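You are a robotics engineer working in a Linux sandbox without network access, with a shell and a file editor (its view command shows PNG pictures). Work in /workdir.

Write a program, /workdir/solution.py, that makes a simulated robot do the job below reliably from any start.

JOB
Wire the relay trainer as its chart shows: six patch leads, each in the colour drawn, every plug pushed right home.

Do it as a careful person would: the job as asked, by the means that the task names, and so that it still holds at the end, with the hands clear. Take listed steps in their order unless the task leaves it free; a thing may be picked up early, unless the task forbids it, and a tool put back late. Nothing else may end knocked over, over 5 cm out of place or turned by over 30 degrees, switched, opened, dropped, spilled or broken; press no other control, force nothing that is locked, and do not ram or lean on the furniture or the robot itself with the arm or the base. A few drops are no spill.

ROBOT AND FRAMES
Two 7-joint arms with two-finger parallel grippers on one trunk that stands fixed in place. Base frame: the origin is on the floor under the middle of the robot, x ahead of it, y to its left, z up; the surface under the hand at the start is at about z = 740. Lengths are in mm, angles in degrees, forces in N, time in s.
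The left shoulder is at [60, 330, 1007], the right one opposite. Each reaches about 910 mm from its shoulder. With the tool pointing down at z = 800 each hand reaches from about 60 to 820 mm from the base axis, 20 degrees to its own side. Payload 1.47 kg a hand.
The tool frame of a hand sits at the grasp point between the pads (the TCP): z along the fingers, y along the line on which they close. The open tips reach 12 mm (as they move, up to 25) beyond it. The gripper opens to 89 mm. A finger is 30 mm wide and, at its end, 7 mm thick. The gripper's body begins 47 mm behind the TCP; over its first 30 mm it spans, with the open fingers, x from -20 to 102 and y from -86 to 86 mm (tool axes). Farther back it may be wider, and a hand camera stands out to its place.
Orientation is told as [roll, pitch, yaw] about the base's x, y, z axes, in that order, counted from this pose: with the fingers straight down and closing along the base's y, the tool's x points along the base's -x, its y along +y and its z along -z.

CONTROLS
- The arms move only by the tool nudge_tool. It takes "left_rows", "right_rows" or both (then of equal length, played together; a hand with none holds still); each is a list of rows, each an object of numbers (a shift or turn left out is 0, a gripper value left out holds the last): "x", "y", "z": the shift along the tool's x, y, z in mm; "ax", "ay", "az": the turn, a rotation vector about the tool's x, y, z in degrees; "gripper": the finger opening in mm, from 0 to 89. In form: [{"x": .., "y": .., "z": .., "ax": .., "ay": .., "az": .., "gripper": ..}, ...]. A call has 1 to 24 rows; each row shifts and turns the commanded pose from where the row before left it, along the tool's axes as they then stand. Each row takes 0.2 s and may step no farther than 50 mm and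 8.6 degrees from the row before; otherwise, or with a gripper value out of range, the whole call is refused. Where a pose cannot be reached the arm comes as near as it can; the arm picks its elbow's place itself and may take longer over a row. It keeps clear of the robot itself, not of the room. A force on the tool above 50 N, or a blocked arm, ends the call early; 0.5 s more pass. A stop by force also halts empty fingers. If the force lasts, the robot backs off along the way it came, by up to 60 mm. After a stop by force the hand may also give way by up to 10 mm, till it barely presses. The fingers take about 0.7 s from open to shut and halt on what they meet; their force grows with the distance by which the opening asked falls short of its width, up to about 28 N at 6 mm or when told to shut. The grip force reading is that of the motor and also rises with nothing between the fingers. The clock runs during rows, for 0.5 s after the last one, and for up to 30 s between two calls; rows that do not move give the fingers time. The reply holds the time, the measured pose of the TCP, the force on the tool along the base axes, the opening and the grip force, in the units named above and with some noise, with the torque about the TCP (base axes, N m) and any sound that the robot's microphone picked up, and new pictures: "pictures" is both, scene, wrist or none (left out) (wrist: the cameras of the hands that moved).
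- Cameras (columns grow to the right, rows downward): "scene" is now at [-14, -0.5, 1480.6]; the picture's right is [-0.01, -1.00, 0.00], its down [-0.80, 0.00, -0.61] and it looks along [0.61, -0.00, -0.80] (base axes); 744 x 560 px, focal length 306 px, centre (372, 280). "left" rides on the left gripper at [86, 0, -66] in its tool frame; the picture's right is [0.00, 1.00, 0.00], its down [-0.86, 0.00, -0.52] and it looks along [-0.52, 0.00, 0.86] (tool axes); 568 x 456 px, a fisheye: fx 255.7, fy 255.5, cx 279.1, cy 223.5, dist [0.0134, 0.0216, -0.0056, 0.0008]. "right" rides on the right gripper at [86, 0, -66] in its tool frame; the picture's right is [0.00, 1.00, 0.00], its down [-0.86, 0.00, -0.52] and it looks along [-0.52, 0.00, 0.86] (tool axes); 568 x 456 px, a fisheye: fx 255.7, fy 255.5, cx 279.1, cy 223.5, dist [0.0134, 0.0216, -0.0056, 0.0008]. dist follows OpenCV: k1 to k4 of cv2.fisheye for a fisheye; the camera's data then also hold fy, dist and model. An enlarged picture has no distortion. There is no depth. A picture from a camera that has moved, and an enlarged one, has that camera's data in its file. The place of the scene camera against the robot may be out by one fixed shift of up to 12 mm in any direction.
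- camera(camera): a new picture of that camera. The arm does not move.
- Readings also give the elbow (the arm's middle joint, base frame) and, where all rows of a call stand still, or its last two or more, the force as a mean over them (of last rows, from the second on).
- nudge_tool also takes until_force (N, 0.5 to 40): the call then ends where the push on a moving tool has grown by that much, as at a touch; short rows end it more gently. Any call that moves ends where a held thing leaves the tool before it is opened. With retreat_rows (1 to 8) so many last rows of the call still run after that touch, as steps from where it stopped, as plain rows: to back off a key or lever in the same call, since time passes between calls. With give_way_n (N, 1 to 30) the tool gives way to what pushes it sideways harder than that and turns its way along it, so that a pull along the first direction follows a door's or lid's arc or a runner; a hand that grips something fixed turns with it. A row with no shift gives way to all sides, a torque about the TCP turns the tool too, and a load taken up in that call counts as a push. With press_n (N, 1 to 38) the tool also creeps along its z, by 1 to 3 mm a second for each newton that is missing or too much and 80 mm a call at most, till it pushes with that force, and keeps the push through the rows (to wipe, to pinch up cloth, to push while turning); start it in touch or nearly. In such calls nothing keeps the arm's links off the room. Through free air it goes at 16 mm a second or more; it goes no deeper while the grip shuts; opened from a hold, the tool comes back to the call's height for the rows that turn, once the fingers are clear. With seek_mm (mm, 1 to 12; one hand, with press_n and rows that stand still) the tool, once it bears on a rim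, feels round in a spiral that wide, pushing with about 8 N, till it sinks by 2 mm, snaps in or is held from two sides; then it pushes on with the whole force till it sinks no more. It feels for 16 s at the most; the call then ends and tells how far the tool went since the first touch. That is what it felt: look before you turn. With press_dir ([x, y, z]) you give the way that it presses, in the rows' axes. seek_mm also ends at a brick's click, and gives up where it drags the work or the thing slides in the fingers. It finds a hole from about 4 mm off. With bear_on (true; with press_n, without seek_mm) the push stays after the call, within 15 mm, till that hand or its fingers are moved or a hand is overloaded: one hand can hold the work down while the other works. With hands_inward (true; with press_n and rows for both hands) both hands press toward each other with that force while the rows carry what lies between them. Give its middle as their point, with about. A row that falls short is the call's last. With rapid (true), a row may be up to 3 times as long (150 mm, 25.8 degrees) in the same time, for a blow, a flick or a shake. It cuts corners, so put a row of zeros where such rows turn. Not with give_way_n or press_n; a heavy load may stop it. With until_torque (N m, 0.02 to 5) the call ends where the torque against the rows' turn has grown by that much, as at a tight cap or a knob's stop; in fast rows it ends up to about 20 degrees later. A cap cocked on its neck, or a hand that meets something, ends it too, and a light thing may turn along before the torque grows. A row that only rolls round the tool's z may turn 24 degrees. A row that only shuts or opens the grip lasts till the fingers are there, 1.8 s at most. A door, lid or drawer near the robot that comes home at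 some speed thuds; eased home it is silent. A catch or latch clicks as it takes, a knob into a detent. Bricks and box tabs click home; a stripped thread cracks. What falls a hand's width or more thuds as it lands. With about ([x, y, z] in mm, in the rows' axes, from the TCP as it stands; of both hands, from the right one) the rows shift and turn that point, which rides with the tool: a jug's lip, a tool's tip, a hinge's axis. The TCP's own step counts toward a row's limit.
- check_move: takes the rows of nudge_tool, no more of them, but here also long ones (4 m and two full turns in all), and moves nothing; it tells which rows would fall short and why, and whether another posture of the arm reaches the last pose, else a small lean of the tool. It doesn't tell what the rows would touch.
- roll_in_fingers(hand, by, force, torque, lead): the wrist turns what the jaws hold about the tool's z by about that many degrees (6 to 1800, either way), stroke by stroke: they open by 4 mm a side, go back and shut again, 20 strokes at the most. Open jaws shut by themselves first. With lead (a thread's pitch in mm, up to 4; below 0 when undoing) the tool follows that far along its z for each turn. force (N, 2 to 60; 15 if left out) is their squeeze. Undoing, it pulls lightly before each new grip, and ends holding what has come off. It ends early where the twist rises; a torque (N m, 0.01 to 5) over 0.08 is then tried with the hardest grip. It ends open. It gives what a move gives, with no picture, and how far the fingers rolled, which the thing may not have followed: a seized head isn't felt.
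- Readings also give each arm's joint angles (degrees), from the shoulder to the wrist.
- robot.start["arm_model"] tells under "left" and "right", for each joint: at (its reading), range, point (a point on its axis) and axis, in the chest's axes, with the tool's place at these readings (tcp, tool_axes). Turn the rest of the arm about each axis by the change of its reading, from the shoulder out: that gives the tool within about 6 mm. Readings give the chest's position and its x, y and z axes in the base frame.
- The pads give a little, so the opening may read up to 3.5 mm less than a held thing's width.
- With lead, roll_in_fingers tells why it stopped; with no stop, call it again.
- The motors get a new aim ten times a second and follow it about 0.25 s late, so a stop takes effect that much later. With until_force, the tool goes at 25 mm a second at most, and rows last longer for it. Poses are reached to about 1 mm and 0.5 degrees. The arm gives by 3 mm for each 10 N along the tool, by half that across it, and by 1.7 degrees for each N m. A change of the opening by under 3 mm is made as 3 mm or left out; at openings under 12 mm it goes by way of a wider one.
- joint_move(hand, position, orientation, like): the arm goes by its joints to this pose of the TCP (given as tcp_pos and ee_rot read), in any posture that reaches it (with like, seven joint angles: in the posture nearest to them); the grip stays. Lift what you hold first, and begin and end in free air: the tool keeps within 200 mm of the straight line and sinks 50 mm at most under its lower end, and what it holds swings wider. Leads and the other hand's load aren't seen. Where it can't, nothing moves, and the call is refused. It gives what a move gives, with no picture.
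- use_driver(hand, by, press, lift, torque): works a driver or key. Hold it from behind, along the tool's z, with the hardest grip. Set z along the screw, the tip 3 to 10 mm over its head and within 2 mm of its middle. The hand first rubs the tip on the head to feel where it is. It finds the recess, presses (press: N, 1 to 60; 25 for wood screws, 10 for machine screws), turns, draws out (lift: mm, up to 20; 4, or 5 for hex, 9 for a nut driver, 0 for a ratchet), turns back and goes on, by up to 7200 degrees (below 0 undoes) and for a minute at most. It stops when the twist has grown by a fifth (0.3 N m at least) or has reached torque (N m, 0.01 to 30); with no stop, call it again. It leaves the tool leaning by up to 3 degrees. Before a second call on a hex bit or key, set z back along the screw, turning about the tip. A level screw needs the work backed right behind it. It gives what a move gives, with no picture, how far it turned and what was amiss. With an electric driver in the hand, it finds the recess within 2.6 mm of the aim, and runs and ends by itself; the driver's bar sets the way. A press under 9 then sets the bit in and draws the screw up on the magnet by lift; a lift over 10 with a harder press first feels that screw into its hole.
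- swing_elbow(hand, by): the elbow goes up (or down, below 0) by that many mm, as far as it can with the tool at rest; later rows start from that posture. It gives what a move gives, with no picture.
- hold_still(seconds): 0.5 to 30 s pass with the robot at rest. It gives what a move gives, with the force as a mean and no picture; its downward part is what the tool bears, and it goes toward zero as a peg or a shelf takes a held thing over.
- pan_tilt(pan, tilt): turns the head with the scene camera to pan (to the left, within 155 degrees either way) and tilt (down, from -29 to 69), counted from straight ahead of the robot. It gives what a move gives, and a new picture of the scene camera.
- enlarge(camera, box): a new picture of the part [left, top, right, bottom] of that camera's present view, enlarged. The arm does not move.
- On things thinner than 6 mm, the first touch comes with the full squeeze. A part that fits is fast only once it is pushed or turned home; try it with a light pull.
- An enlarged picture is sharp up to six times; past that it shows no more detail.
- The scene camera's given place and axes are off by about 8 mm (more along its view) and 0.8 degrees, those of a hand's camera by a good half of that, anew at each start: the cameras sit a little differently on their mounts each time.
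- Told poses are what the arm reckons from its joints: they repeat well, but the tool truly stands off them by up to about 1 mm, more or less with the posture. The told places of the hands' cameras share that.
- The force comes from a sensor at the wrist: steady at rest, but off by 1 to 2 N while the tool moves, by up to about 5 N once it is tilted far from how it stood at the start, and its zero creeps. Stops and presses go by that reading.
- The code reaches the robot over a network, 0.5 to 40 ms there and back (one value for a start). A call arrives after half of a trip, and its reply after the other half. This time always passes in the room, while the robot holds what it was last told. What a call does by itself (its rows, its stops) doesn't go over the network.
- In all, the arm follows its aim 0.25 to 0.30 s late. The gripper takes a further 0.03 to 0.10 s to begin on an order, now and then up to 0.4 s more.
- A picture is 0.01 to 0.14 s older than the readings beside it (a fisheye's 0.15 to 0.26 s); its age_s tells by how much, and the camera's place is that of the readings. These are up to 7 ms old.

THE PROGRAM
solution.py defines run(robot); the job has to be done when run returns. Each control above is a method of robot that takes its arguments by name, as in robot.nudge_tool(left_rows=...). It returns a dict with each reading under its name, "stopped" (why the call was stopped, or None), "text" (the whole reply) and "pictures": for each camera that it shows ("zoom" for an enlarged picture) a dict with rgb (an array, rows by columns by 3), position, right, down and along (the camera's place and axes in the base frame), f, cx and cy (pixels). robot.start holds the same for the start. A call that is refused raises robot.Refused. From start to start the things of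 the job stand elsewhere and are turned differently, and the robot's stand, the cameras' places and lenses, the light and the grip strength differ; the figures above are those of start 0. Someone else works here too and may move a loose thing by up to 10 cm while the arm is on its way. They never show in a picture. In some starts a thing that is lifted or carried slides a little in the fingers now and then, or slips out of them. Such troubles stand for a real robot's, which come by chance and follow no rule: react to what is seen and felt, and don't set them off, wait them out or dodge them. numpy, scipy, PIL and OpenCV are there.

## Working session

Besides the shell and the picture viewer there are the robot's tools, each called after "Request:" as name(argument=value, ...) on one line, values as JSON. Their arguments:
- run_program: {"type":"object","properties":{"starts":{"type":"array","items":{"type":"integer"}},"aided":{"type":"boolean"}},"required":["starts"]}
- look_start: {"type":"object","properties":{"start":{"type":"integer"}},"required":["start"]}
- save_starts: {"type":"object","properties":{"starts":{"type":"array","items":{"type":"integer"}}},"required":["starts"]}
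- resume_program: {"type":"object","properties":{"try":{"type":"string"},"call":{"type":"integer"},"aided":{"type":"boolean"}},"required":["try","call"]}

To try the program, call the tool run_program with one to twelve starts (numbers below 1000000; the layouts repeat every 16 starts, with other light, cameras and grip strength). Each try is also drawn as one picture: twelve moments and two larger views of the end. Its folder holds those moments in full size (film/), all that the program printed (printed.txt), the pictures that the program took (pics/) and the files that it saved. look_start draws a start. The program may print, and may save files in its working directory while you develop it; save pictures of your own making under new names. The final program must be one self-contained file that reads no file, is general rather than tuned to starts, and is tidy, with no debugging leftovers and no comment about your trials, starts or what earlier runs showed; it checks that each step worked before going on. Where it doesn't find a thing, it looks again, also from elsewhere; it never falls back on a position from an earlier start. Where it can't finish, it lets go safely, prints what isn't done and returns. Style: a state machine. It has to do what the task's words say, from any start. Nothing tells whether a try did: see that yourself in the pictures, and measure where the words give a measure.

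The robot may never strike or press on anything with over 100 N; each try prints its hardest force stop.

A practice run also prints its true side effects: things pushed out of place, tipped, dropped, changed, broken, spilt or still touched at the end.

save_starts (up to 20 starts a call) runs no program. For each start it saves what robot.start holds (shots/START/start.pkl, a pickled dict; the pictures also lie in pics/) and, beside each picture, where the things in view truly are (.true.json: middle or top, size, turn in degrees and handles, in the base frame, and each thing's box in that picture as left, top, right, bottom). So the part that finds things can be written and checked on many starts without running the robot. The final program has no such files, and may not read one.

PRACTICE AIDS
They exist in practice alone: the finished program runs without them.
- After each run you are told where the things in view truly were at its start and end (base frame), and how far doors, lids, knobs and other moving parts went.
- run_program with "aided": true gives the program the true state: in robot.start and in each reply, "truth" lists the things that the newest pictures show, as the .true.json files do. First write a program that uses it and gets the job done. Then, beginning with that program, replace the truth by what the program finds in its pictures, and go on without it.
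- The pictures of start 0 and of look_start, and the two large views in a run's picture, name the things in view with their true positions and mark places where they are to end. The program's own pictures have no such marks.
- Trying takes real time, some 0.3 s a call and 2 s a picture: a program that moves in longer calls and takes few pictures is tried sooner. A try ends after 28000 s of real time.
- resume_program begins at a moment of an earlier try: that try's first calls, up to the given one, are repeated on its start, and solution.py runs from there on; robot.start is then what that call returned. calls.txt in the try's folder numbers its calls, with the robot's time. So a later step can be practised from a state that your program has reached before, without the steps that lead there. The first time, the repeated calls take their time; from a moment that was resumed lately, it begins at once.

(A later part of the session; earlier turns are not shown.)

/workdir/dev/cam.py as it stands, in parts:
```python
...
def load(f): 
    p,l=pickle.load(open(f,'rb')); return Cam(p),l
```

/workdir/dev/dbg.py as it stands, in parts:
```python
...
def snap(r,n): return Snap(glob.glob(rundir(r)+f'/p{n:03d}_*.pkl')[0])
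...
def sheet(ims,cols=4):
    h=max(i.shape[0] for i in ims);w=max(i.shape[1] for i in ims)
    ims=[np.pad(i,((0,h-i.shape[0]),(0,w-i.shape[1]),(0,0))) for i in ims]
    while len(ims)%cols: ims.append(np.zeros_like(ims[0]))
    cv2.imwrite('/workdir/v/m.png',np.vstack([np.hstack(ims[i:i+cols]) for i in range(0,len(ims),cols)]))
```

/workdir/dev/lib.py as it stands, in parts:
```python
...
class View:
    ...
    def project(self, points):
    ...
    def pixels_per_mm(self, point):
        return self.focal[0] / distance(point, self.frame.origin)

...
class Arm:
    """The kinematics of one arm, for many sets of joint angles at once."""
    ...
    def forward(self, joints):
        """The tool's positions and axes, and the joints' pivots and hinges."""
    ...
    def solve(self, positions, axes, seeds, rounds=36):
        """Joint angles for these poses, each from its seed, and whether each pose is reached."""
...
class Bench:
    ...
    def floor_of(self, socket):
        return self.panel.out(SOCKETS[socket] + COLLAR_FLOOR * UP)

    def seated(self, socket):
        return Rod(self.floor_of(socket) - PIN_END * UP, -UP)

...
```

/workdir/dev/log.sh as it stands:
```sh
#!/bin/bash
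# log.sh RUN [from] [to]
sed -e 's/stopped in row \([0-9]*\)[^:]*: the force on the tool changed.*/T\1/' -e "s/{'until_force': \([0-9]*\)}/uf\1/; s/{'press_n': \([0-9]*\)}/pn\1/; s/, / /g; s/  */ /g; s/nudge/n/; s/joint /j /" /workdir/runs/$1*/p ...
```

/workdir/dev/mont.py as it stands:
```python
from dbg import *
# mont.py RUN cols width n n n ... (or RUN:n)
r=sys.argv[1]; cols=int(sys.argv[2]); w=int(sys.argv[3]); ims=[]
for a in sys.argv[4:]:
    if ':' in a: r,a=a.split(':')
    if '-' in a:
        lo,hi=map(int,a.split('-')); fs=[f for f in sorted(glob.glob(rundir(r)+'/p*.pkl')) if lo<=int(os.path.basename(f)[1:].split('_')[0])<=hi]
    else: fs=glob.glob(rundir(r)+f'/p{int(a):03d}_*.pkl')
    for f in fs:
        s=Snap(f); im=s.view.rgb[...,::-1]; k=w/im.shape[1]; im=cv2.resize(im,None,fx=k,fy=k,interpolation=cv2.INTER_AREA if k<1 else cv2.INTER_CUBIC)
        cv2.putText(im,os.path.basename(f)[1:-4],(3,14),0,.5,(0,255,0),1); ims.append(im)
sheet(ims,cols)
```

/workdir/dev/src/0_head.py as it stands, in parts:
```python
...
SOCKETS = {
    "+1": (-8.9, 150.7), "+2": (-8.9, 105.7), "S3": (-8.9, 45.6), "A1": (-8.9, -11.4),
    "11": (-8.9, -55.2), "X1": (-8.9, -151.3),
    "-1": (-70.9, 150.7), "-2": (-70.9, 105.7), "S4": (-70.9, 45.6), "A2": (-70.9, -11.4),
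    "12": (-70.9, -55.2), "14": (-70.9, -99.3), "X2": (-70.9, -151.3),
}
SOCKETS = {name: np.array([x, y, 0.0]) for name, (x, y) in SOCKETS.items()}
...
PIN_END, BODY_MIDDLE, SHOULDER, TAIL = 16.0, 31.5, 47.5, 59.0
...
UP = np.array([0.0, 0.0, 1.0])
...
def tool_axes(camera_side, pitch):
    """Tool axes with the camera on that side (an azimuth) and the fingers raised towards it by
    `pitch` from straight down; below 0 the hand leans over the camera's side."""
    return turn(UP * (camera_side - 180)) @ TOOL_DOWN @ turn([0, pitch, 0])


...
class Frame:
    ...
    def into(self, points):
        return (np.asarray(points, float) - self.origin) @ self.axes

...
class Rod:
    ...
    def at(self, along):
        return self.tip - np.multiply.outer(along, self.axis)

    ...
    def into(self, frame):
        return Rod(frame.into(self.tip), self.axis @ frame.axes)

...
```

View /workdir/v/m.png

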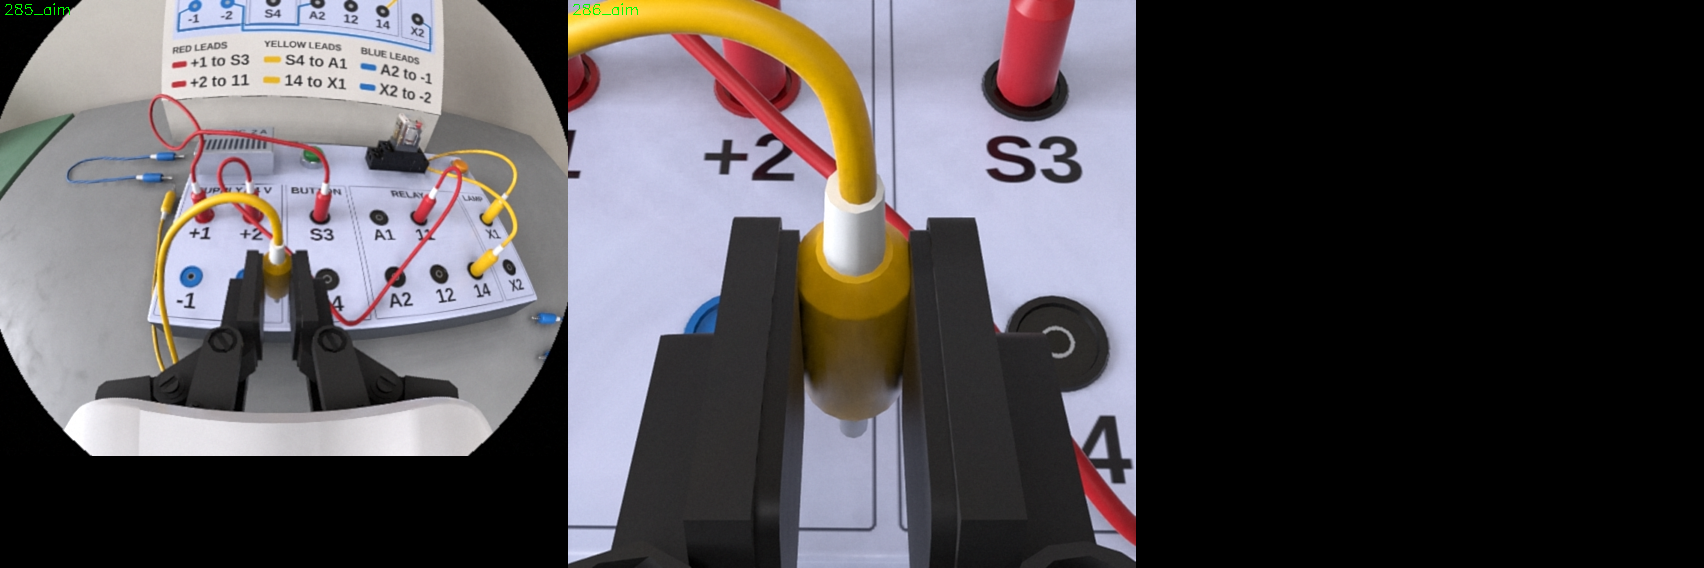

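```bash
cd /workdir/dev; cat > crop.py <<'E'
from dbg import *
# crop.py cols size RUN:n:socket|x,y,z:half ...
cols=int(sys.argv[1]); size=int(sys.argv[2]); ims=[]
for a in sys.argv[3:]:
    r,n,w,half=a.split(':'); s=snap(r,int(n)); v=s.view
    p=s.bench.floor_of(w)+20*UP if w in SOCKETS else (s.P.rod.middle if w=='P' else np.array(list(map(float,w.split(',')))))
    c=v.project(p); k=size/2/(float(half)*v.pixels_per_mm(p))
    im=cv2.warpAffine(v.rgb,np.c_[k*np.eye(2),size/2-k*c],(size,size),flags=cv2.INTER_CUBIC)[...,::-1].copy()
    cv2.putText(im,a,(3,14),0,.45,(0,255,0),1); ims.append(im)
sheet(ims,cols)
E
R=015_start0; python3 crop.py 4 440 $R:332:S4:60 $R:359:S4:60 $R:400:S4:60 $R:428:X2:90 $R:457:P:110 $R:461:P:90 $R:463:P:50 $R:477:P:130
```

```text
(no output)
```

View /workdir/v/m.png

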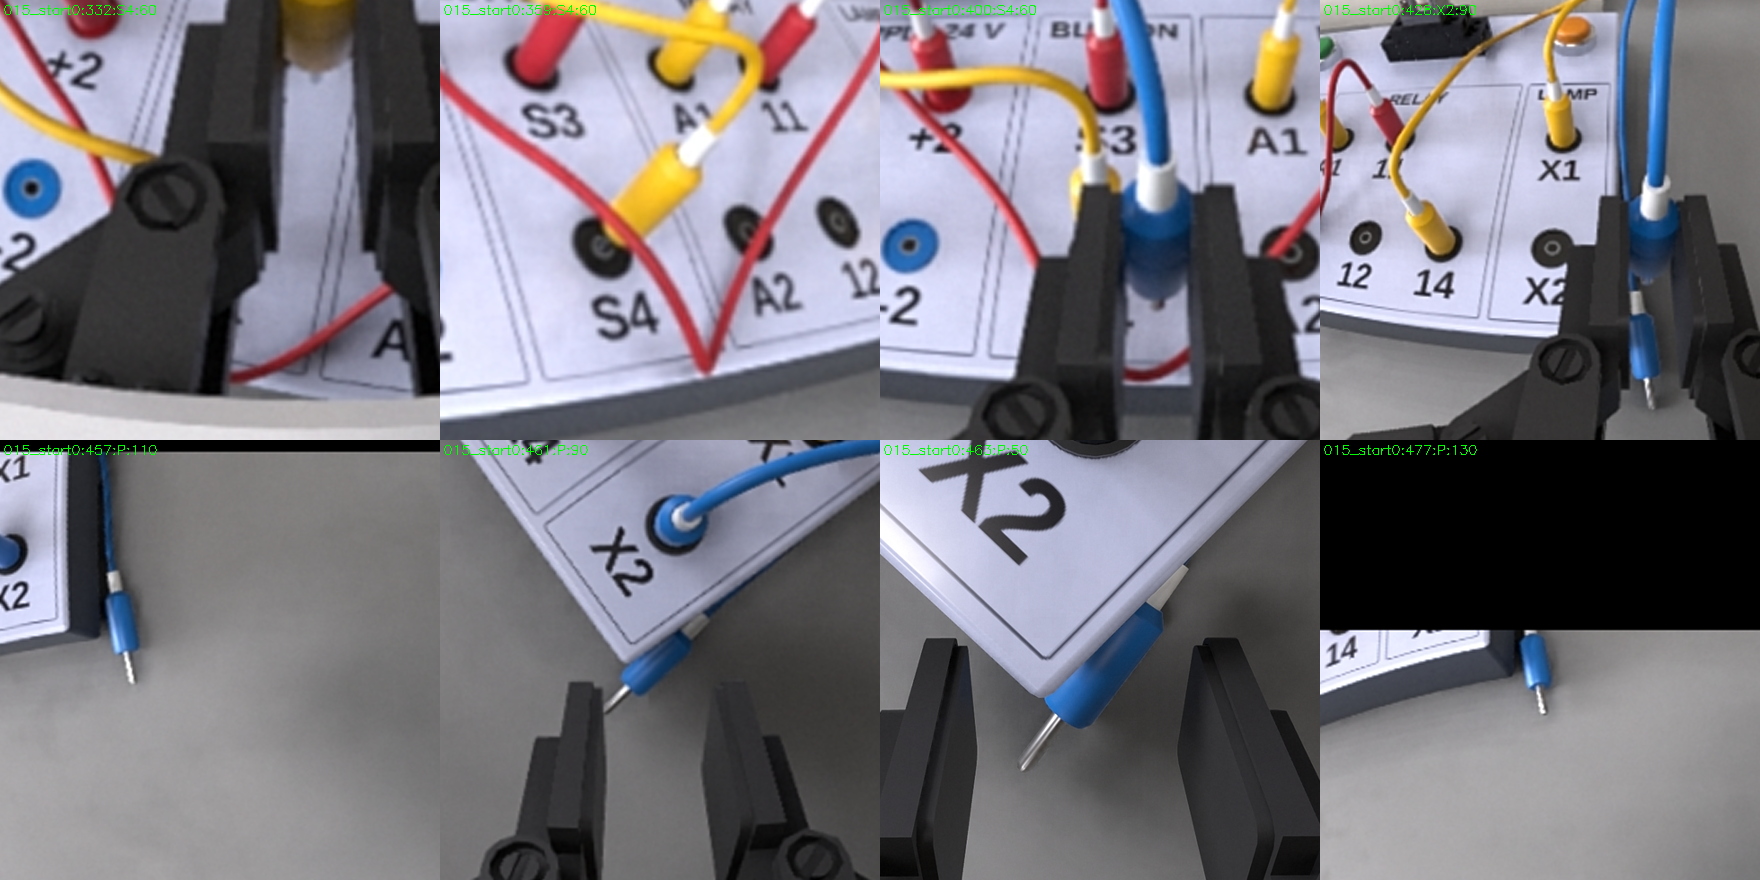

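```bash
cd /workdir/dev; ./log.sh 015_start5 | awk '/#3(4[5-9]|5[0-9]|6[0-7]) /||/#(3[4-9]|4[0-9]|5[0-5]) /'; ./log.sh 015_start5 | awk '/#4(8[0-9]|9[0-9]) /'; python3 - <<'E'
from dbg import *
for r,ns in (('015_start0',(332,359,400)),('015_start5',(505,514))):
  for n in ns:
    try: s=snap(r,n)
    except: continue
    print(n,[(t['centre'],t.get('tilt')) for t in s.T if 'plug' in t['name'] and t['centre'][2]>790])
E
```

```text
 #34 n l t52 [576.5 128.0 768.6] F[0.0 0.1 -0.3] w12.8 
 #35 n l t54 [576.1 127.6 838.5] F[0.0 0.2 -0.4] w12.8 
 #36 j l t56 [584.1 90.9 849.9] F[0.1 0.1 -0.2] w12.8 [41 20 -8 132 42 -12 43] 1 
 #37 j l t59 [592.3 55.6 859.9] F[0.3 0.4 -0.1] w12.8 [44 42 0 125 46 -61 -10] 0 
 #40 n l t62 [622.1 12.2 833.1] F[0.3 0.5 0.2] w12.8 d-7.7 
 #41 n l t64 [622.1 12.2 824.9] F[-0.2 0.2 0.5] w12.8 d0.2 uf3 T6
 #42 n l t65 [622.2 7.0 829.1] F[-0.1 0.2 0.0] w12.8 d-4.2 
 #43 n l t66 [621.8 7.3 825.4] F[-0.3 0.7 1.0] w12.8 d-0.5 uf3 T5
 #44 n l t67 [618.4 7.7 828.3] F[0.1 0.3 0.0] w12.8 d-3.5 
 #45 n l t68 [619.2 7.6 825.2] F[0.3 0.2 0.5] w12.8 d-0.4 uf3 T4
 #46 n l t70 [624.7 7.2 828.6] F[0.0 0.4 0.1] w12.8 d-3.8 
 #47 n l t71 [624.1 7.1 825.5] F[0.2 0.2 1.1] w12.8 d-0.7 uf3 T4
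 #48 n l t72 [620.9 9.7 827.9] F[0.2 0.3 0.1] w12.8 d-3.1 
 #49 n l t74 [621.4 10.1 820.8] F[0.9 0.4 0.7] w12.8 d4.2 uf3 T6
 #50 n l t76 [621.3 10.3 819.1] F[-1.1 0.8 8.9] w12.8 d5.8 pn9 
 #51 n l t77 [621.3 10.3 819.0] F[-0.2 0.3 0.5] w23.5 
 #52 n l t78 [634.2 7.9 848.2] F[-0.1 0.1 0.3] w23.5 
 #53 n l t79 [634.4 8.1 853.4] F[0.2 0.5 0.0] w23.5 
 #54 n l t80 [634.4 8.0 853.5] F[0.3 0.9 0.2] w5.7 
 #55 n l t84 [631.5 10.0 815.9] F[-4.5 2.4 29.9] w12.8 pn38 ['heard: snap'] 
 #345 n l t449 [729.5 107.8 768.6] F[0.3 1.2 0.1] w12.8 
 #346 n l t451 [728.7 107.8 838.7] F[0.2 1.3 -0.2] w12.8 
 #347 j l t454 [664.7 -12.3 893.4] F[0.3 0.9 0.4] w12.8 [55 48 -23 71 -25 60 -15] 0 
 #348 j l t456 [632.1 -72.5 949.5] F[0.0 1.4 -0.4] w13.2 [69 48 -32 71 -32 62 38] 0 
 #349 j l t457 [600.8 -132.0 896.9] F[0.0 1.5 0.2] w13.2 [100 75 -72 89 -6 32 91] 0 
 #352 n l t461 [640.6 -151.8 835.3] F[-0.1 1.3 0.0] w13.2 d-6.9 
 #353 n l t463 [640.0 -152.3 829.0] F[0.5 1.2 0.8] w13.2 d-0.7 uf3 T6
 #354 n l t464 [642.2 -156.2 832.5] F[-0.1 1.7 0.2] w13.2 d-3.5 
 #355 n l t465 [641.8 -156.5 829.0] F[0.6 1.2 0.6] w13.2 d0.0 uf3 T5
 #356 n l t466 [639.4 -157.7 832.8] F[0.3 1.3 0.1] w13.2 d-3.8 
 #357 n l t468 [639.9 -158.2 827.4] F[0.2 1.3 0.0] w12.8 d1.6 uf3 T6
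 #358 n l t470 [639.5 -158.6 817.1] F[-1.0 1.1 6.6] w12.8 d11.8 pn9 
 #359 n l t471 [639.4 -158.6 817.0] F[0.4 1.2 0.2] w23.5 
 #360 n l t473 [652.7 -155.7 842.0] F[-0.2 1.9 -0.3] w23.5 
 #361 n l t473 [652.7 -157.6 847.6] F[0.2 1.1 -0.1] w23.5 
 #362 n l t475 [652.0 -157.4 847.9] F[0.6 2.9 1.0] w5.7 
 #363 n l t476 [650.3 -157.9 841.5] F[-4.3 1.3 -0.1] w6.1 pn38 stopped in row 5 (left hand): the force on the tool passed its limit at 75 N (the readi
 #364 n l t478 [649.8 -157.8 841.5] F[-0.4 -1.0 2.1] w6.1 pn2 
 #365 n l t479 [650.1 -156.5 839.5] F[0.0 1.4 -0.3] w23.9 
 #366 n l t481 [615.5 -166.6 908.8] F[-0.1 1.7 0.4] w23.9 
 #367 j l t483 [574.6 -92.7 987.1] F[0.1 1.6 -0.2] w23.9 [74 41 -31 72 -30 70 101] 0 
 #480 n r t644 [599.5 -300.1 827.9] F[-1.0 0.4 0.1] w12.8 d-2.9 
 #481 n r t646 [599.2 -300.3 825.1] F[-0.5 0.4 0.8] w12.8 d-0.1 uf3 T5
 #482 n r t647 [596.3 -296.8 827.9] F[-0.6 0.7 0.6] w12.8 d-2.9 
 #483 n r t648 [596.5 -296.8 824.9] F[-0.6 0.2 0.8] w12.8 d-0.0 uf3 T5
 #484 n r t649 [598.3 -302.0 827.7] F[-0.8 0.7 0.5] w12.8 d-2.8 
 #485 n r t650 [598.4 -302.2 824.9] F[-0.5 0.6 1.0] w12.8 d0.1 uf3 T5
 #486 n r t651 [598.8 -296.9 828.3] F[-0.7 0.7 0.1] w12.8 d-3.3 
 #487 n r t653 [598.5 -297.2 824.6] F[-0.6 0.7 0.6] w12.8 d0.2 uf3 T5
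 #488 n r t654 [596.4 -302.1 828.0] F[-1.1 0.7 0.2] w12.8 d-3.2 
 #489 n r t655 [596.9 -301.4 823.8] F[-0.8 0.6 0.4] w12.8 d1.2 uf3 T5
 #490 n r t657 [596.9 -301.7 818.4] F[-1.9 0.3 8.5] w12.8 d6.6 pn9 
 #491 n r t659 [596.9 -301.7 818.3] F[-1.0 0.8 0.7] w23.5 
 #492 n r t660 [608.0 -299.5 848.4] F[-0.4 0.3 0.7] w23.5 
 #493 n r t661 [609.2 -299.7 853.5] F[-0.7 0.8 0.4] w23.5 
 #494 n r t662 [609.2 -299.9 852.5] F[-1.0 0.9 0.3] w6.1 
 #495 n r t666 [610.1 -300.2 845.1] F[-4.6 0.0 37.9] w6.1 pn38 
 #496 n r t667 [605.7 -300.7 840.7] F[-0.5 0.3 3.3] w6.1 pn2 
 #497 n r t668 [605.7 -300.7 839.9] F[-0.6 0.5 0.6] w23.9 
 #498 n r t671 [569.4 -304.1 909.2] F[-0.8 0.6 0.3] w23.9 
 #499 j r t673 [558.7 -380.0 907.7] F[-0.4 0.7 0.2] w23.9 [1 -1 -1 152 21 -13 -26] 3 
332 [([624.0, 176.0, 799.0], 0), ([627.0, 71.0, 799.0], 0), ([630.0, -30.0, 799.0], 0), ([625.0, 131.0, 799.0], 0), ([566.0, 69.0, 809.0], 2), ([592.0, 47.0, 886.0], 1), ([632.0, -126.0, 799.0], 0), ([569.0, -75.0, 799.0], 0)]
359 [([624.0, 176.0, 799.0], 0), ([627.0, 71.0, 799.0], 0), ([630.0, -30.0, 799.0], 0), ([625.0, 131.0, 799.0], 0), ([565.0, 69.0, 809.0], 2), ([628.0, 14.0, 799.0], 1), ([632.0, -126.0, 799.0], 0), ([569.0, -75.0, 799.0], 0), ([528.0, 211.0, 851.0], 1)]
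400 [([624.0, 176.0, 799.0], 0), ([627.0, 71.0, 799.0], 0), ([630.0, -30.0, 799.0], 0), ([625.0, 131.0, 799.0], 0), ([565.0, 69.0, 809.0], 2), ([628.0, 14.0, 799.0], 0), ([632.0, -126.0, 799.0], 0), ([569.0, -75.0, 799.0], 0), ([562.0, 175.0, 799.0], 0), ([534.0, 52.0, 850.0], 0)]
505 [([644.0, 7.0, 799.0], 0), ([656.0, -97.0, 799.0], 0), ([667.0, -198.0, 799.0], 0), ([649.0, -38.0, 799.0], 0), ([594.0, -105.0, 799.0], 0), ([662.0, -154.0, 801.0], 0), ([583.0, 0.0, 799.0], 0), ([601.0, -161.0, 799.0], 0), ([616.0, -300.0, 804.0], 1)]
514 [([644.0, 7.0, 799.0], 0), ([656.0, -97.0, 799.0], 0), ([667.0, -198.0, 799.0], 0), ([649.0, -38.0, 799.0], 0), ([594.0, -105.0, 799.0], 0), ([662.0, -154.0, 801.0], 0), ([583.0, 0.0, 799.0], 0), ([601.0, -161.0, 799.0], 0), ([617.0, -300.0, 804.0], 1)]
```

```bash
cd /workdir/dev; ls ../runs/015_start5/*.pkl | xargs -n1 basename | sed 's/.pkl//;s/_plug//' | tr '\n' ' ' | cut -c250-1900; python3 mont.py 015_start1 3 568 378 379 395-398 015_start5:343-350
```

```text
 p039_aim p062_find p064_reach p066_pinch p077_find p079_reach p081_pinch p089_aim p090_aim p107_reach p109_pinch p116_aim p117_aim p145_find p147_reach p149_pinch p156_find p158_reach p160_pinch p167_find p169_pinch_cord p171_pinch_cord p173_pinch_cord p175_pinch_cord p177_find p179_reach p181_pinch p189_aim p190_aim p194_aim p195_aim p212_reach p214_find p216_search p217_search p218_search p220_find p222_search p223_search p224_search p226_find p228_search p229_search p230_search p231_search p232_search p233_search p235_find p237_search p238_search p239_search p241_find p243_pinch_cord p245_pinch_cord p247_pinch_cord p249_pinch_cord p251_find p253_search p254_search p255_search p257_find p259_pinch_cord p261_pinch_cord p263_pinch_cord p265_pinch_cord p267_reach p269_search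 p270_search p271_search p273_find p275_search p276_search p277_search p279_find p281_search p282_search p283_search p284_search p285_search p286_search p288_find p290_search p291_search p292_search p294_find p296_search p297_search p298_search p299_search p300_search p301_search p303_reach p305_pinch p314_aim p315_aim p338_find p340_reach p342_pinch p350_aim p351_aim p371_reach p373_pinch p383_aim p384_aim p407_find p409_reach p411_pinch p419_aim p420_aim p439_reach p441_pinch p444_find p446_reach p448_pinch p451_find p453_pinch_cord p455_pinch_cord p457_pinch_cord p459_pinch_cord p461_find p463_reach p465_pinch p472_aim p473_aim p501_find p503_reach p505_pinch p514_aim p515_aim 
```

View /workdir/v/m.png

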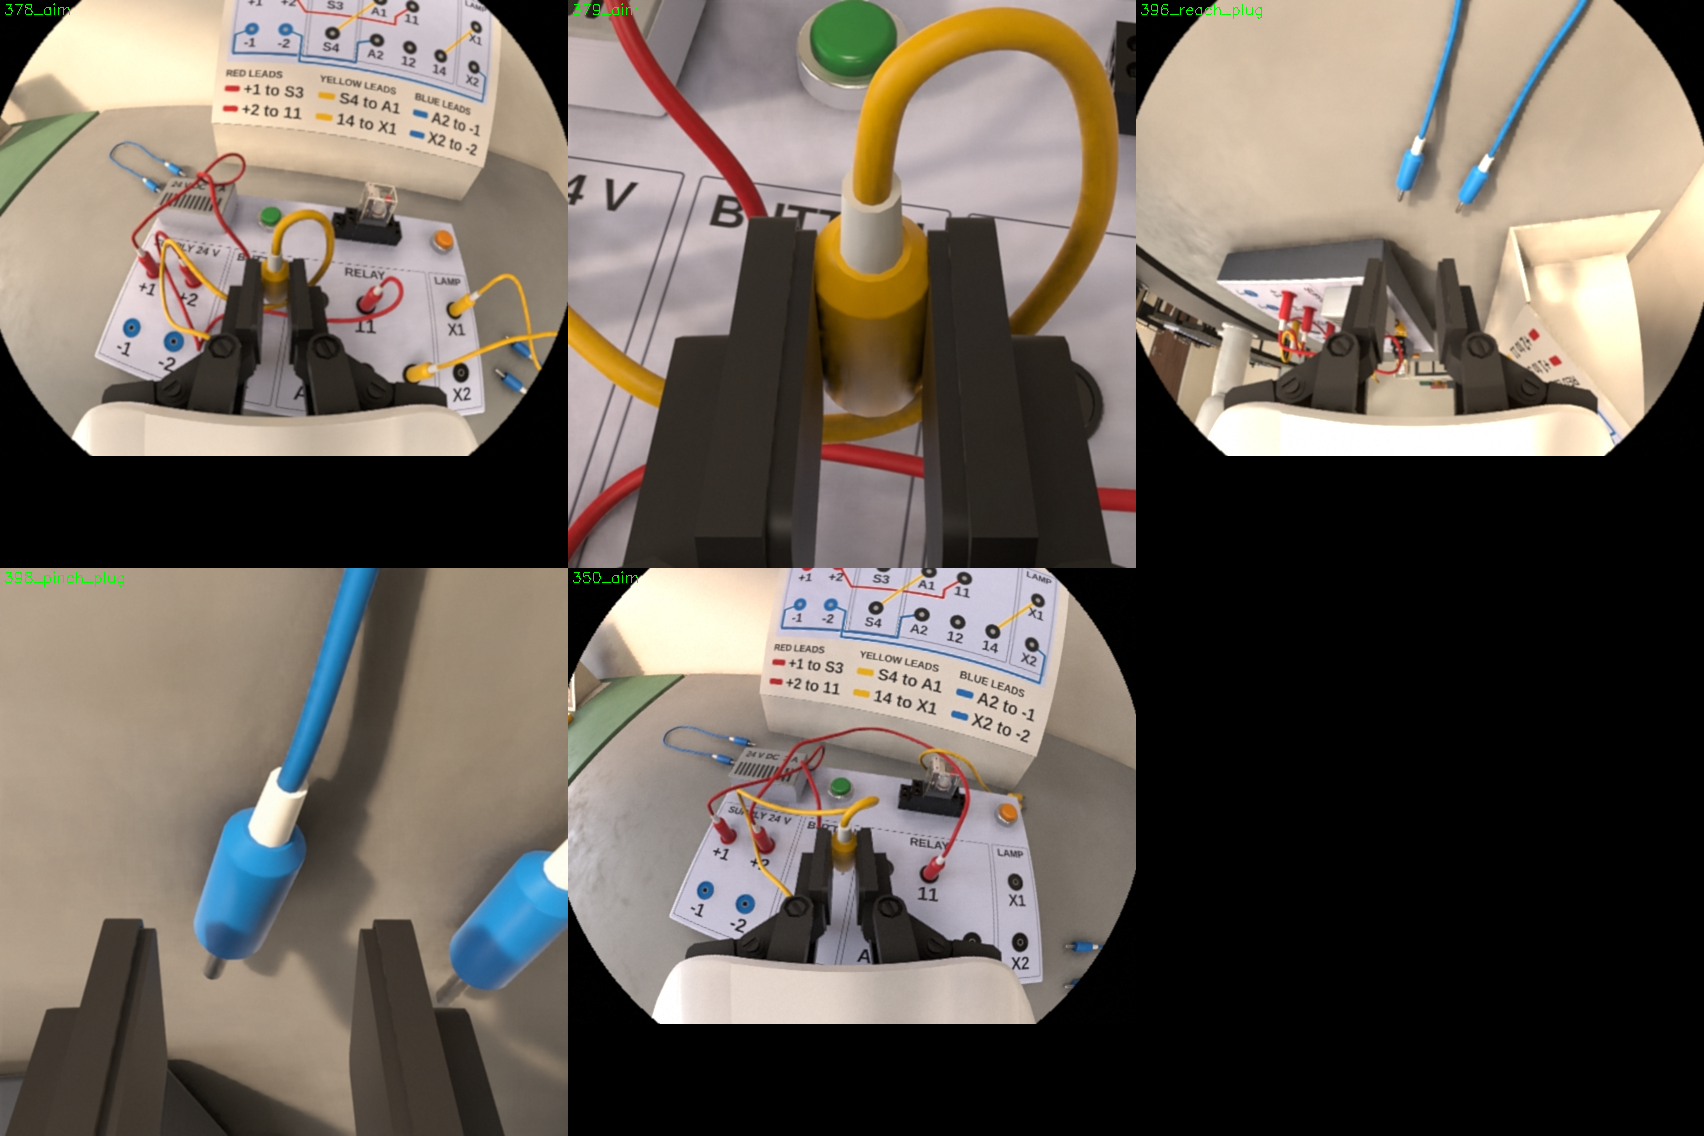

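```bash
cd /workdir; cp solution.py dev/sol_015.py; cat > dev/exp_head.py <<'E'
import numpy as np
from scipy.spatial.transform import Rotation
np.set_printoptions(precision=2, suppress=True, linewidth=200)
TD=np.diag([-1.,1,-1]); UP=np.array([0,0,1.])
class H:
    def __init__(s,r,side): s.r=r; s.side=side; s.rep=r.start; s.show('start')
    def g(s,n): return np.array(s.rep[s.side+'_'+n],float)
    @property
    def R(s): return Rotation.from_euler('xyz',s.g('ee_rot'),degrees=True).as_matrix()@TD
    def show(s,t):
        print(t,s.g('tcp_pos'),s.g('ee_rot'),'F',s.g('force'),'T',s.g('torque'),'w',s.g('gripper_width'),[l for l in s.rep['text'].split('\n') if l.startswith('heard')],(s.rep['stopped'] or '')[:70])
    def n(s,t,rows,**k): s.rep=s.r.nudge_tool(**{s.side+'_rows':rows},**k); s.show(t)
    def rows(s,vs): return [dict(zip('xyz',map(float,np.array(v,float)@s.R))) for v in vs]
    def press(s,t,f,vs,**k): s.n(t,s.rows(vs),press_n=f,press_dir=list(map(float,-UP@s.R)),**k)
    def truth(s):
        T=s.r.camera(camera=s.side).get('truth'); T=T['things'] if isinstance(T,dict) else T
        print('   ',[(t['centre'],t.get('tilt')) for t in T if 'plug' in t['name'] and t['centre'][2]>790])
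Z=[0,0,0]
E
cat dev/exp_head.py - > solution.py <<'E'
def run(robot):
    h=H(robot,'left'); h.truth()
    for f in (9,12,15,18):
        h.press(f'p{f}',f,[Z]*6,give_way_n=1)
    h.truth()
E
```

```text
(no output)
```

Request:
resume_program(try="015_start5", call=50, aided=true)

```text
start 5: the program ran to its end; ended at 83 s after 6 calls; force stops 0; side effects: patch red0 a is still touched; picture: runs/016_start5/film.png
truly, at the start (base frame, mm): red patch lead middle [568.0, 240.0, 743.0]; red plug middle [578.0, 117.0, 746.0], turned 55.0 degrees; red plug middle [624.0, 130.0, 746.0], turned 50.0 degrees; red patch lead middle [740.0, -523.0, 743.0]; red plug middle [678.0, -417.0, 746.0], turned 20.0 degrees; red plug middle [723.0, -400.0, 746.0], turned 17.0 degrees; yellow patch lead middle [679.0, 261.0, 743.0]; yellow plug middle [665.0, 138.0, 746.0], turned 147.0 degrees; yellow plug middle [713.0, 142.0, 746.0], turned 103.0 degrees; yellow patch lead middle [786.0, -519.0, 744.0]; yellow plug middle [827.0, -402.0, 746.0], turned 150.0 degrees; yellow plug middle [867.0, -428.0, 746.0], turned 150.0 degrees; blue patch lead middle [806.0, 238.0, 743.0]; blue plug middle [773.0, 120.0, 746.0], turned 24.0 degrees; blue plug middle [820.0, 116.0, 746.0], turned 110.0 degrees; blue patch lead middle [602.0, -546.0, 743.0]
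truly, at the end (base frame, mm): red patch lead middle [726.0, 39.0, 827.0]; red plug middle [643.0, 9.0, 803.0], turned 179.0 degrees; red plug middle [633.0, 90.0, 749.0], turned -119.0 degrees; red patch lead middle [740.0, -523.0, 743.0]; red plug middle [678.0, -417.0, 746.0], turned 20.0 degrees; red plug middle [723.0, -400.0, 746.0], turned 17.0 degrees; yellow patch lead middle [679.0, 261.0, 743.0]; yellow plug middle [665.0, 138.0, 747.0], turned 20.0 degrees; yellow plug middle [713.0, 142.0, 746.0], turned 103.0 degrees; yellow patch lead middle [786.0, -519.0, 744.0]; yellow plug middle [827.0, -402.0, 746.0], turned 150.0 degrees; yellow plug middle [867.0, -428.0, 746.0], turned 150.0 degrees; blue patch lead middle [806.0, 238.0, 743.0]; blue plug middle [773.0, 120.0, 746.0], turned 24.0 degrees; blue plug middle [820.0, 116.0, 746.0], turned 110.0 degrees; blue patch lead middle [602.0, -546.0, 743.0]
start [621.4  10.2 819.5] [ -0.8  71.6 176.3] F [-1.1  0.8  8.9] T [ 0.01 -0.07  0.04] w 12.8 [] 
    [([643.0, 8.0, 810.0], 1)]
p9 [621.4  10.2 819.4] [ -0.7  71.6 176.4] F [0.8 0.6 8.3] T [-0.02 -0.12 -0.01] w 12.8 [] 
p12 [621.2  10.4 814.1] [ -0.8  71.7 176.3] F [-1.5  1.5 11. ] T [ 0.   -0.13 -0.01] w 12.8 [] 
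p15 [620.9  10.3 813.4] [ -0.2  72.2 176.8] F [-1.   0.9 14.5] T [-0.03 -0.23 -0.02] w 12.8 [] 
p18 [620.8  10.5 812.6] [  0.1  72.6 177.1] F [-0.5  1.1 17.4] T [-0.04 -0.28 -0.05] w 12.8 [] 
    [([643.0, 9.0, 803.0], 0)]
```

```bash
cd /workdir/dev; ls ../runs/015_start5/film; grep -h "^36[0-4] " ../runs/015_start5/calls.txt | cut -c1-200; grep "#363" ../runs/015_start5/printed.txt; python3 - <<'E'
from dbg import *
st=pickle.load(open('/workdir/shots/5/start.pkl','rb')); arm=Arm(st,'left'); s=snap('015_start5',350)
q=np.array([100,75,-72,89,-6,32,91.]); print(arm.forward(q)[2][0], s.tool.origin, s.tool.axes)
pose=Frame(np.array([650.3,-157.9,838]),tool_axes(18,70)); j,ok=arm.solve(pose.origin[None],pose.axes,[q]); print(j,ok,arm.forward(j)[2][0])
print(s.bench.panel.origin,s.bench.panel.yaw, pose.into(s.bench.seated('S4').at(TAIL)))
E
```

```text
00_0s.png
01_41s.png
02_76s.png
03_130s.png
04_203s.png
05_284s.png
06_349s.png
07_374s.png
08_407s.png
09_506s.png
10_595s.png
11_719s.png
360 472.6 s nudge_tool
361 473.4 s nudge_tool
362 474.7 s nudge_tool
363 476.1 s nudge_tool
364 477.8 s nudge_tool
   #363 nudge l t476 [650.3, -157.9, 841.5] F[-4.3, 1.3, -0.1] w6.1  {'press_n': 38}    stopped in row 5 (left hand): the force on the tool passed its limit at 75 N (the readings
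[[  60.07  329.99 1007.1 ]
 [  60.07  329.99 1007.1 ]
 [  10.88   51.25 1082.91]
 [  59.32   38.49 1067.21]
 [ 360.   -124.2   987.06]
 [ 360.   -124.2   987.06]
 [ 469.84 -168.64  953.21]] [ 600.8 -132.   896.9] [[ 0.33  0.29  0.9 ]
 [ 0.1  -0.96  0.27]
 [ 0.94 -0.   -0.34]]
[[ 69.29  67.22 -30.39  62.61 -56.06  50.64 115.34]] [ True] [[  60.07  329.99 1007.1 ]
 [  60.07  329.99 1007.1 ]
 [ 155.58   77.27 1120.55]
 [ 186.59   70.29 1078.77]
 [ 419.1  -160.85  953.05]
 [ 419.1  -160.85  953.05]
 [ 516.45 -201.42  889.3 ]]
[ 670.44 -144.71  786.03] 6.995786158914257 [-22.06 -64.62 -32.05]
```

View /workdir/runs/015_start5/film.png

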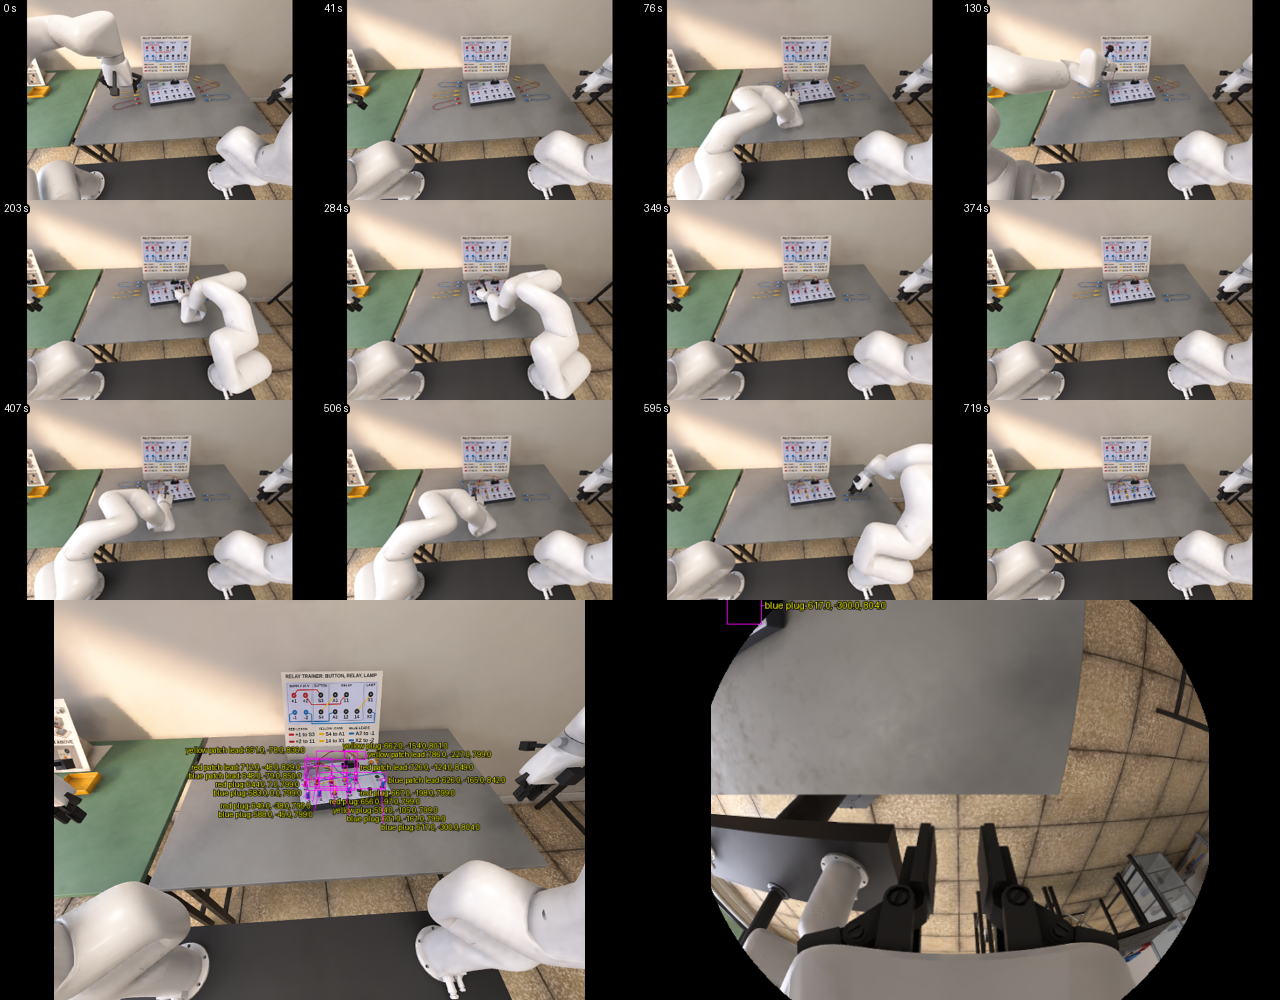

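```bash
cd /workdir/dev; ./log.sh 015_start5 | sed -n '/#438 /,/#450 /p;/#464 /,/#470 /p' ; ./log.sh 015_start5 | sed -n '/#148 /,/#165 /p'; R=015_start5; python3 crop.py 4 440 $R:441:P:45 $R:448:P:45 $R:145:P:150 $R:149:P:45 $R:217:760,-380,746:220 015_start0:196:P:150 015_start0:204:P:150 015_start1:68:P:130 2>&1 | tail -1; ls ../runs/015_start0/p{19,20,21}*.pkl ../runs/015_start1/p0[5-9]*.pkl | xargs -n1 basename | tr '\n' ' '
```

```text
 #438 j r t595 [577.4 -437.2 852.3] F[-0.6 -0.9 -0.5] w23.9 [-17 24 -2 105 22 60 57] 1 
 Style(lean=20 roll=0 skew=0 flip=False) depth 6.5 over 0
 truth [600.0 -161.0 799.0] 1 est-truth [ -25.3 -264. -52.8]
> pinch_plug ('blue' 'X2' 'mid[ 574.7 -425. 746.2] az90 el-0')
 #440 n r t597 [574.9 -436.5 787.5] F[-0.4 -0.5 -0.5] w20.8 
 measure_lying_plug mid[ 575.8 -423.4 743.5] az91 el-28 share 0.25
 #442 n r t598 [577.0 -436.3 853.1] F[-1.0 -1.0 -0.3] w20.8 
 !! setback 0 a blue plug cannot be picked up
 truth [600.0 -161.0 799.0] 1 est-truth [ -25.3 -264. -52.8]
> find_plug ('blue' 'X2' 'mid[ 574.7 -425. 746.2] az90 el-0')
 #443 j r t600 [549.0 -434.4 905.3] F[-0.5 0.0 -0.4] w20.8 [-17 4 4 126 3 40 -15] 4 
 truth [600.0 -161.0 799.0] 1 est-truth [ -25.9 -263.3 -52.8]
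> reach_plug ('blue' 'X2' 'mid[ 574.1 -424.3 746.2] az91 el0')
 #445 j r t603 [574.5 -436.1 852.8] F[-0.5 -0.8 -0.3] w20.8 [-16 23 -3 106 23 60 57] 1 
 Style(lean=20 roll=0 skew=0 flip=False) depth 6.5 over 0
 truth [600.0 -161.0 799.0] 1 est-truth [ -25.4 -264. -52.8]
> pinch_plug ('blue' 'X2' 'mid[ 574.6 -425. 746.2] az91 el-0')
 #447 n r t605 [574.5 -435.3 786.9] F[-0.8 -1.1 -0.4] w20.8 
 measure_lying_plug mid[ 575.6 -426.1 748.3] az89 el-22 share 0.41
 #449 n r t606 [574.4 -435.4 852.3] F[-0.6 -0.9 -0.5] w20.8 
 !! setback 1 a blue plug cannot be picked up
 truth [600.0 -161.0 799.0] 1 est-truth [ -25.4 -264. -52.8]
> find_plug ('blue' 'X2' 'mid[ 574.6 -425. 746.2] az91 el-0')
 #450 j r t608 [502.2 -367.4 904.9] F[-0.2 0.2 -0.5] w20.8 [-9 -7 4 138 2 38 -7] 4 
 #464 n r t623 [574.5 -435.5 787.4] F[-0.8 -0.6 -0.2] w20.8 
 measure_lying_plug mid[ 575.4 -424.3 746.2] az91 el-0 share 0.97
 #466 n r t624 [575.5 -435.4 785.4] F[-0.8 -0.3 -0.4] w20.8 
 #467 n r t626 [575.8 -435.1 768.4] F[-0.6 -0.7 -0.4] w20.8 uf3 T7
 #468 n r t628 [575.8 -435.0 768.5] F[-0.7 -0.8 -0.3] w12.8 
 #469 n r t629 [575.4 -435.3 838.6] F[-1.0 -0.4 -0.9] w12.8 
 truth [600.0 -161.0 799.0] 1 est-truth [ -24.6 -263.3 -52.8]
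> carry 
 #470 j r t631 [572.5 -392.6 850.3] F[-0.1 0.6 -0.3] w12.8 [37 11 -42 143 3 -2 41] 1 
 #148 n r t224 [766.0 -341.9 821.8] F[-0.5 -1.0 0.4] w35.9 
 measure_lying_plug mid[ 773. -332.6 743.6] az45 el0 share 0.91
 #150 n r t225 [765.4 -341.4 820.8] F[-0.8 -0.7 0.0] w35.9 
 #151 n r t227 [765.9 -341.5 799.5] F[-0.7 -1.4 0.0] w35.9 uf3 
 #152 n r t229 [765.8 -341.4 799.2] F[-0.7 -1.1 0.0] w0.0 
 #153 n r t230 [765.8 -341.4 799.2] F[-0.8 -1.1 0.0] w35.9 
 #154 n r t231 [765.0 -341.4 886.4] F[-0.7 -1.1 -0.2] w35.9 
 !! setback 0 a red plug cannot be picked up
 truth [773.0 -335.0 747.0] 90 est-truth [-0. 2.4 -3.4]
> find_plug ('red' '+2' 'mid[ 773. -332.6 743.6] az45 el0')
 #155 j r t234 [737.1 -307.2 904.5] F[-0.2 -1.0 -0.3] w35.9 [2 37 0 79 0 55 2] 0 
 truth [773.0 -335.0 747.0] 90 est-truth [-1.6 -0.4 -0.8]
> reach_plug ('red' '+2' 'mid[ 771.4 -335.4 746.2] az44 el0')
 #157 j r t237 [759.8 -347.5 852.9] F[-0.6 -1.0 0.6] w35.9 [-3 40 -5 86 45 41 98] 0 
 Style(lean=32 roll=0 skew=0 flip=False) depth 6.5 over 0
 truth [773.0 -335.0 747.0] 90 est-truth [ 0.2 2.3 -0.8]
> pinch_plug ('red' '+2' 'mid[ 773.2 -332.7 746.2] az46 el-0')
 #159 n r t239 [760.3 -345.0 817.7] F[-0.9 -0.9 0.2] w22.1 
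 measure_lying_plug mid[ 774.3 -333.7 746.3] az45 el0 share 1.00
 #161 n r t240 [762.6 -345.6 804.9] F[-1.0 -0.7 0.1] w22.1 
 #162 n r t242 [762.5 -345.9 785.9] F[-0.6 -0.6 0.5] w22.1 uf3 
 #163 n r t243 [762.5 -345.9 785.9] F[-0.8 -0.6 0.5] w0.0 
 #164 n r t244 [762.5 -345.9 785.9] F[-0.8 -0.5 0.5] w22.1 
 #165 n r t246 [761.9 -346.1 872.2] F[-1.0 -1.0 0.1] w22.1 
IndexError: list index out of range
p211_search_plug.pkl p212_search_plug.pkl p213_search_plug.pkl p214_search_plug.pkl p215_search_plug.pkl p216_search_plug.pkl p218_find_plug.pkl p058_find_plug.pkl p060_pinch_cord.pkl p062_pinch_cord.pkl p064_pinch_cord.pkl p066_pinch_cord.pkl p075_find_plug.pkl p077_pinch_cord.pkl p079_pinch_cord.pkl p081_pinch_cord.pkl p083_pinch_cord.pkl p098_find_plug.pkl ls: cannot access '../runs/015_start0/p19*.pkl': No such file or directory
ls: cannot access '../runs/015_start0/p20*.pkl': No such file or directory
```

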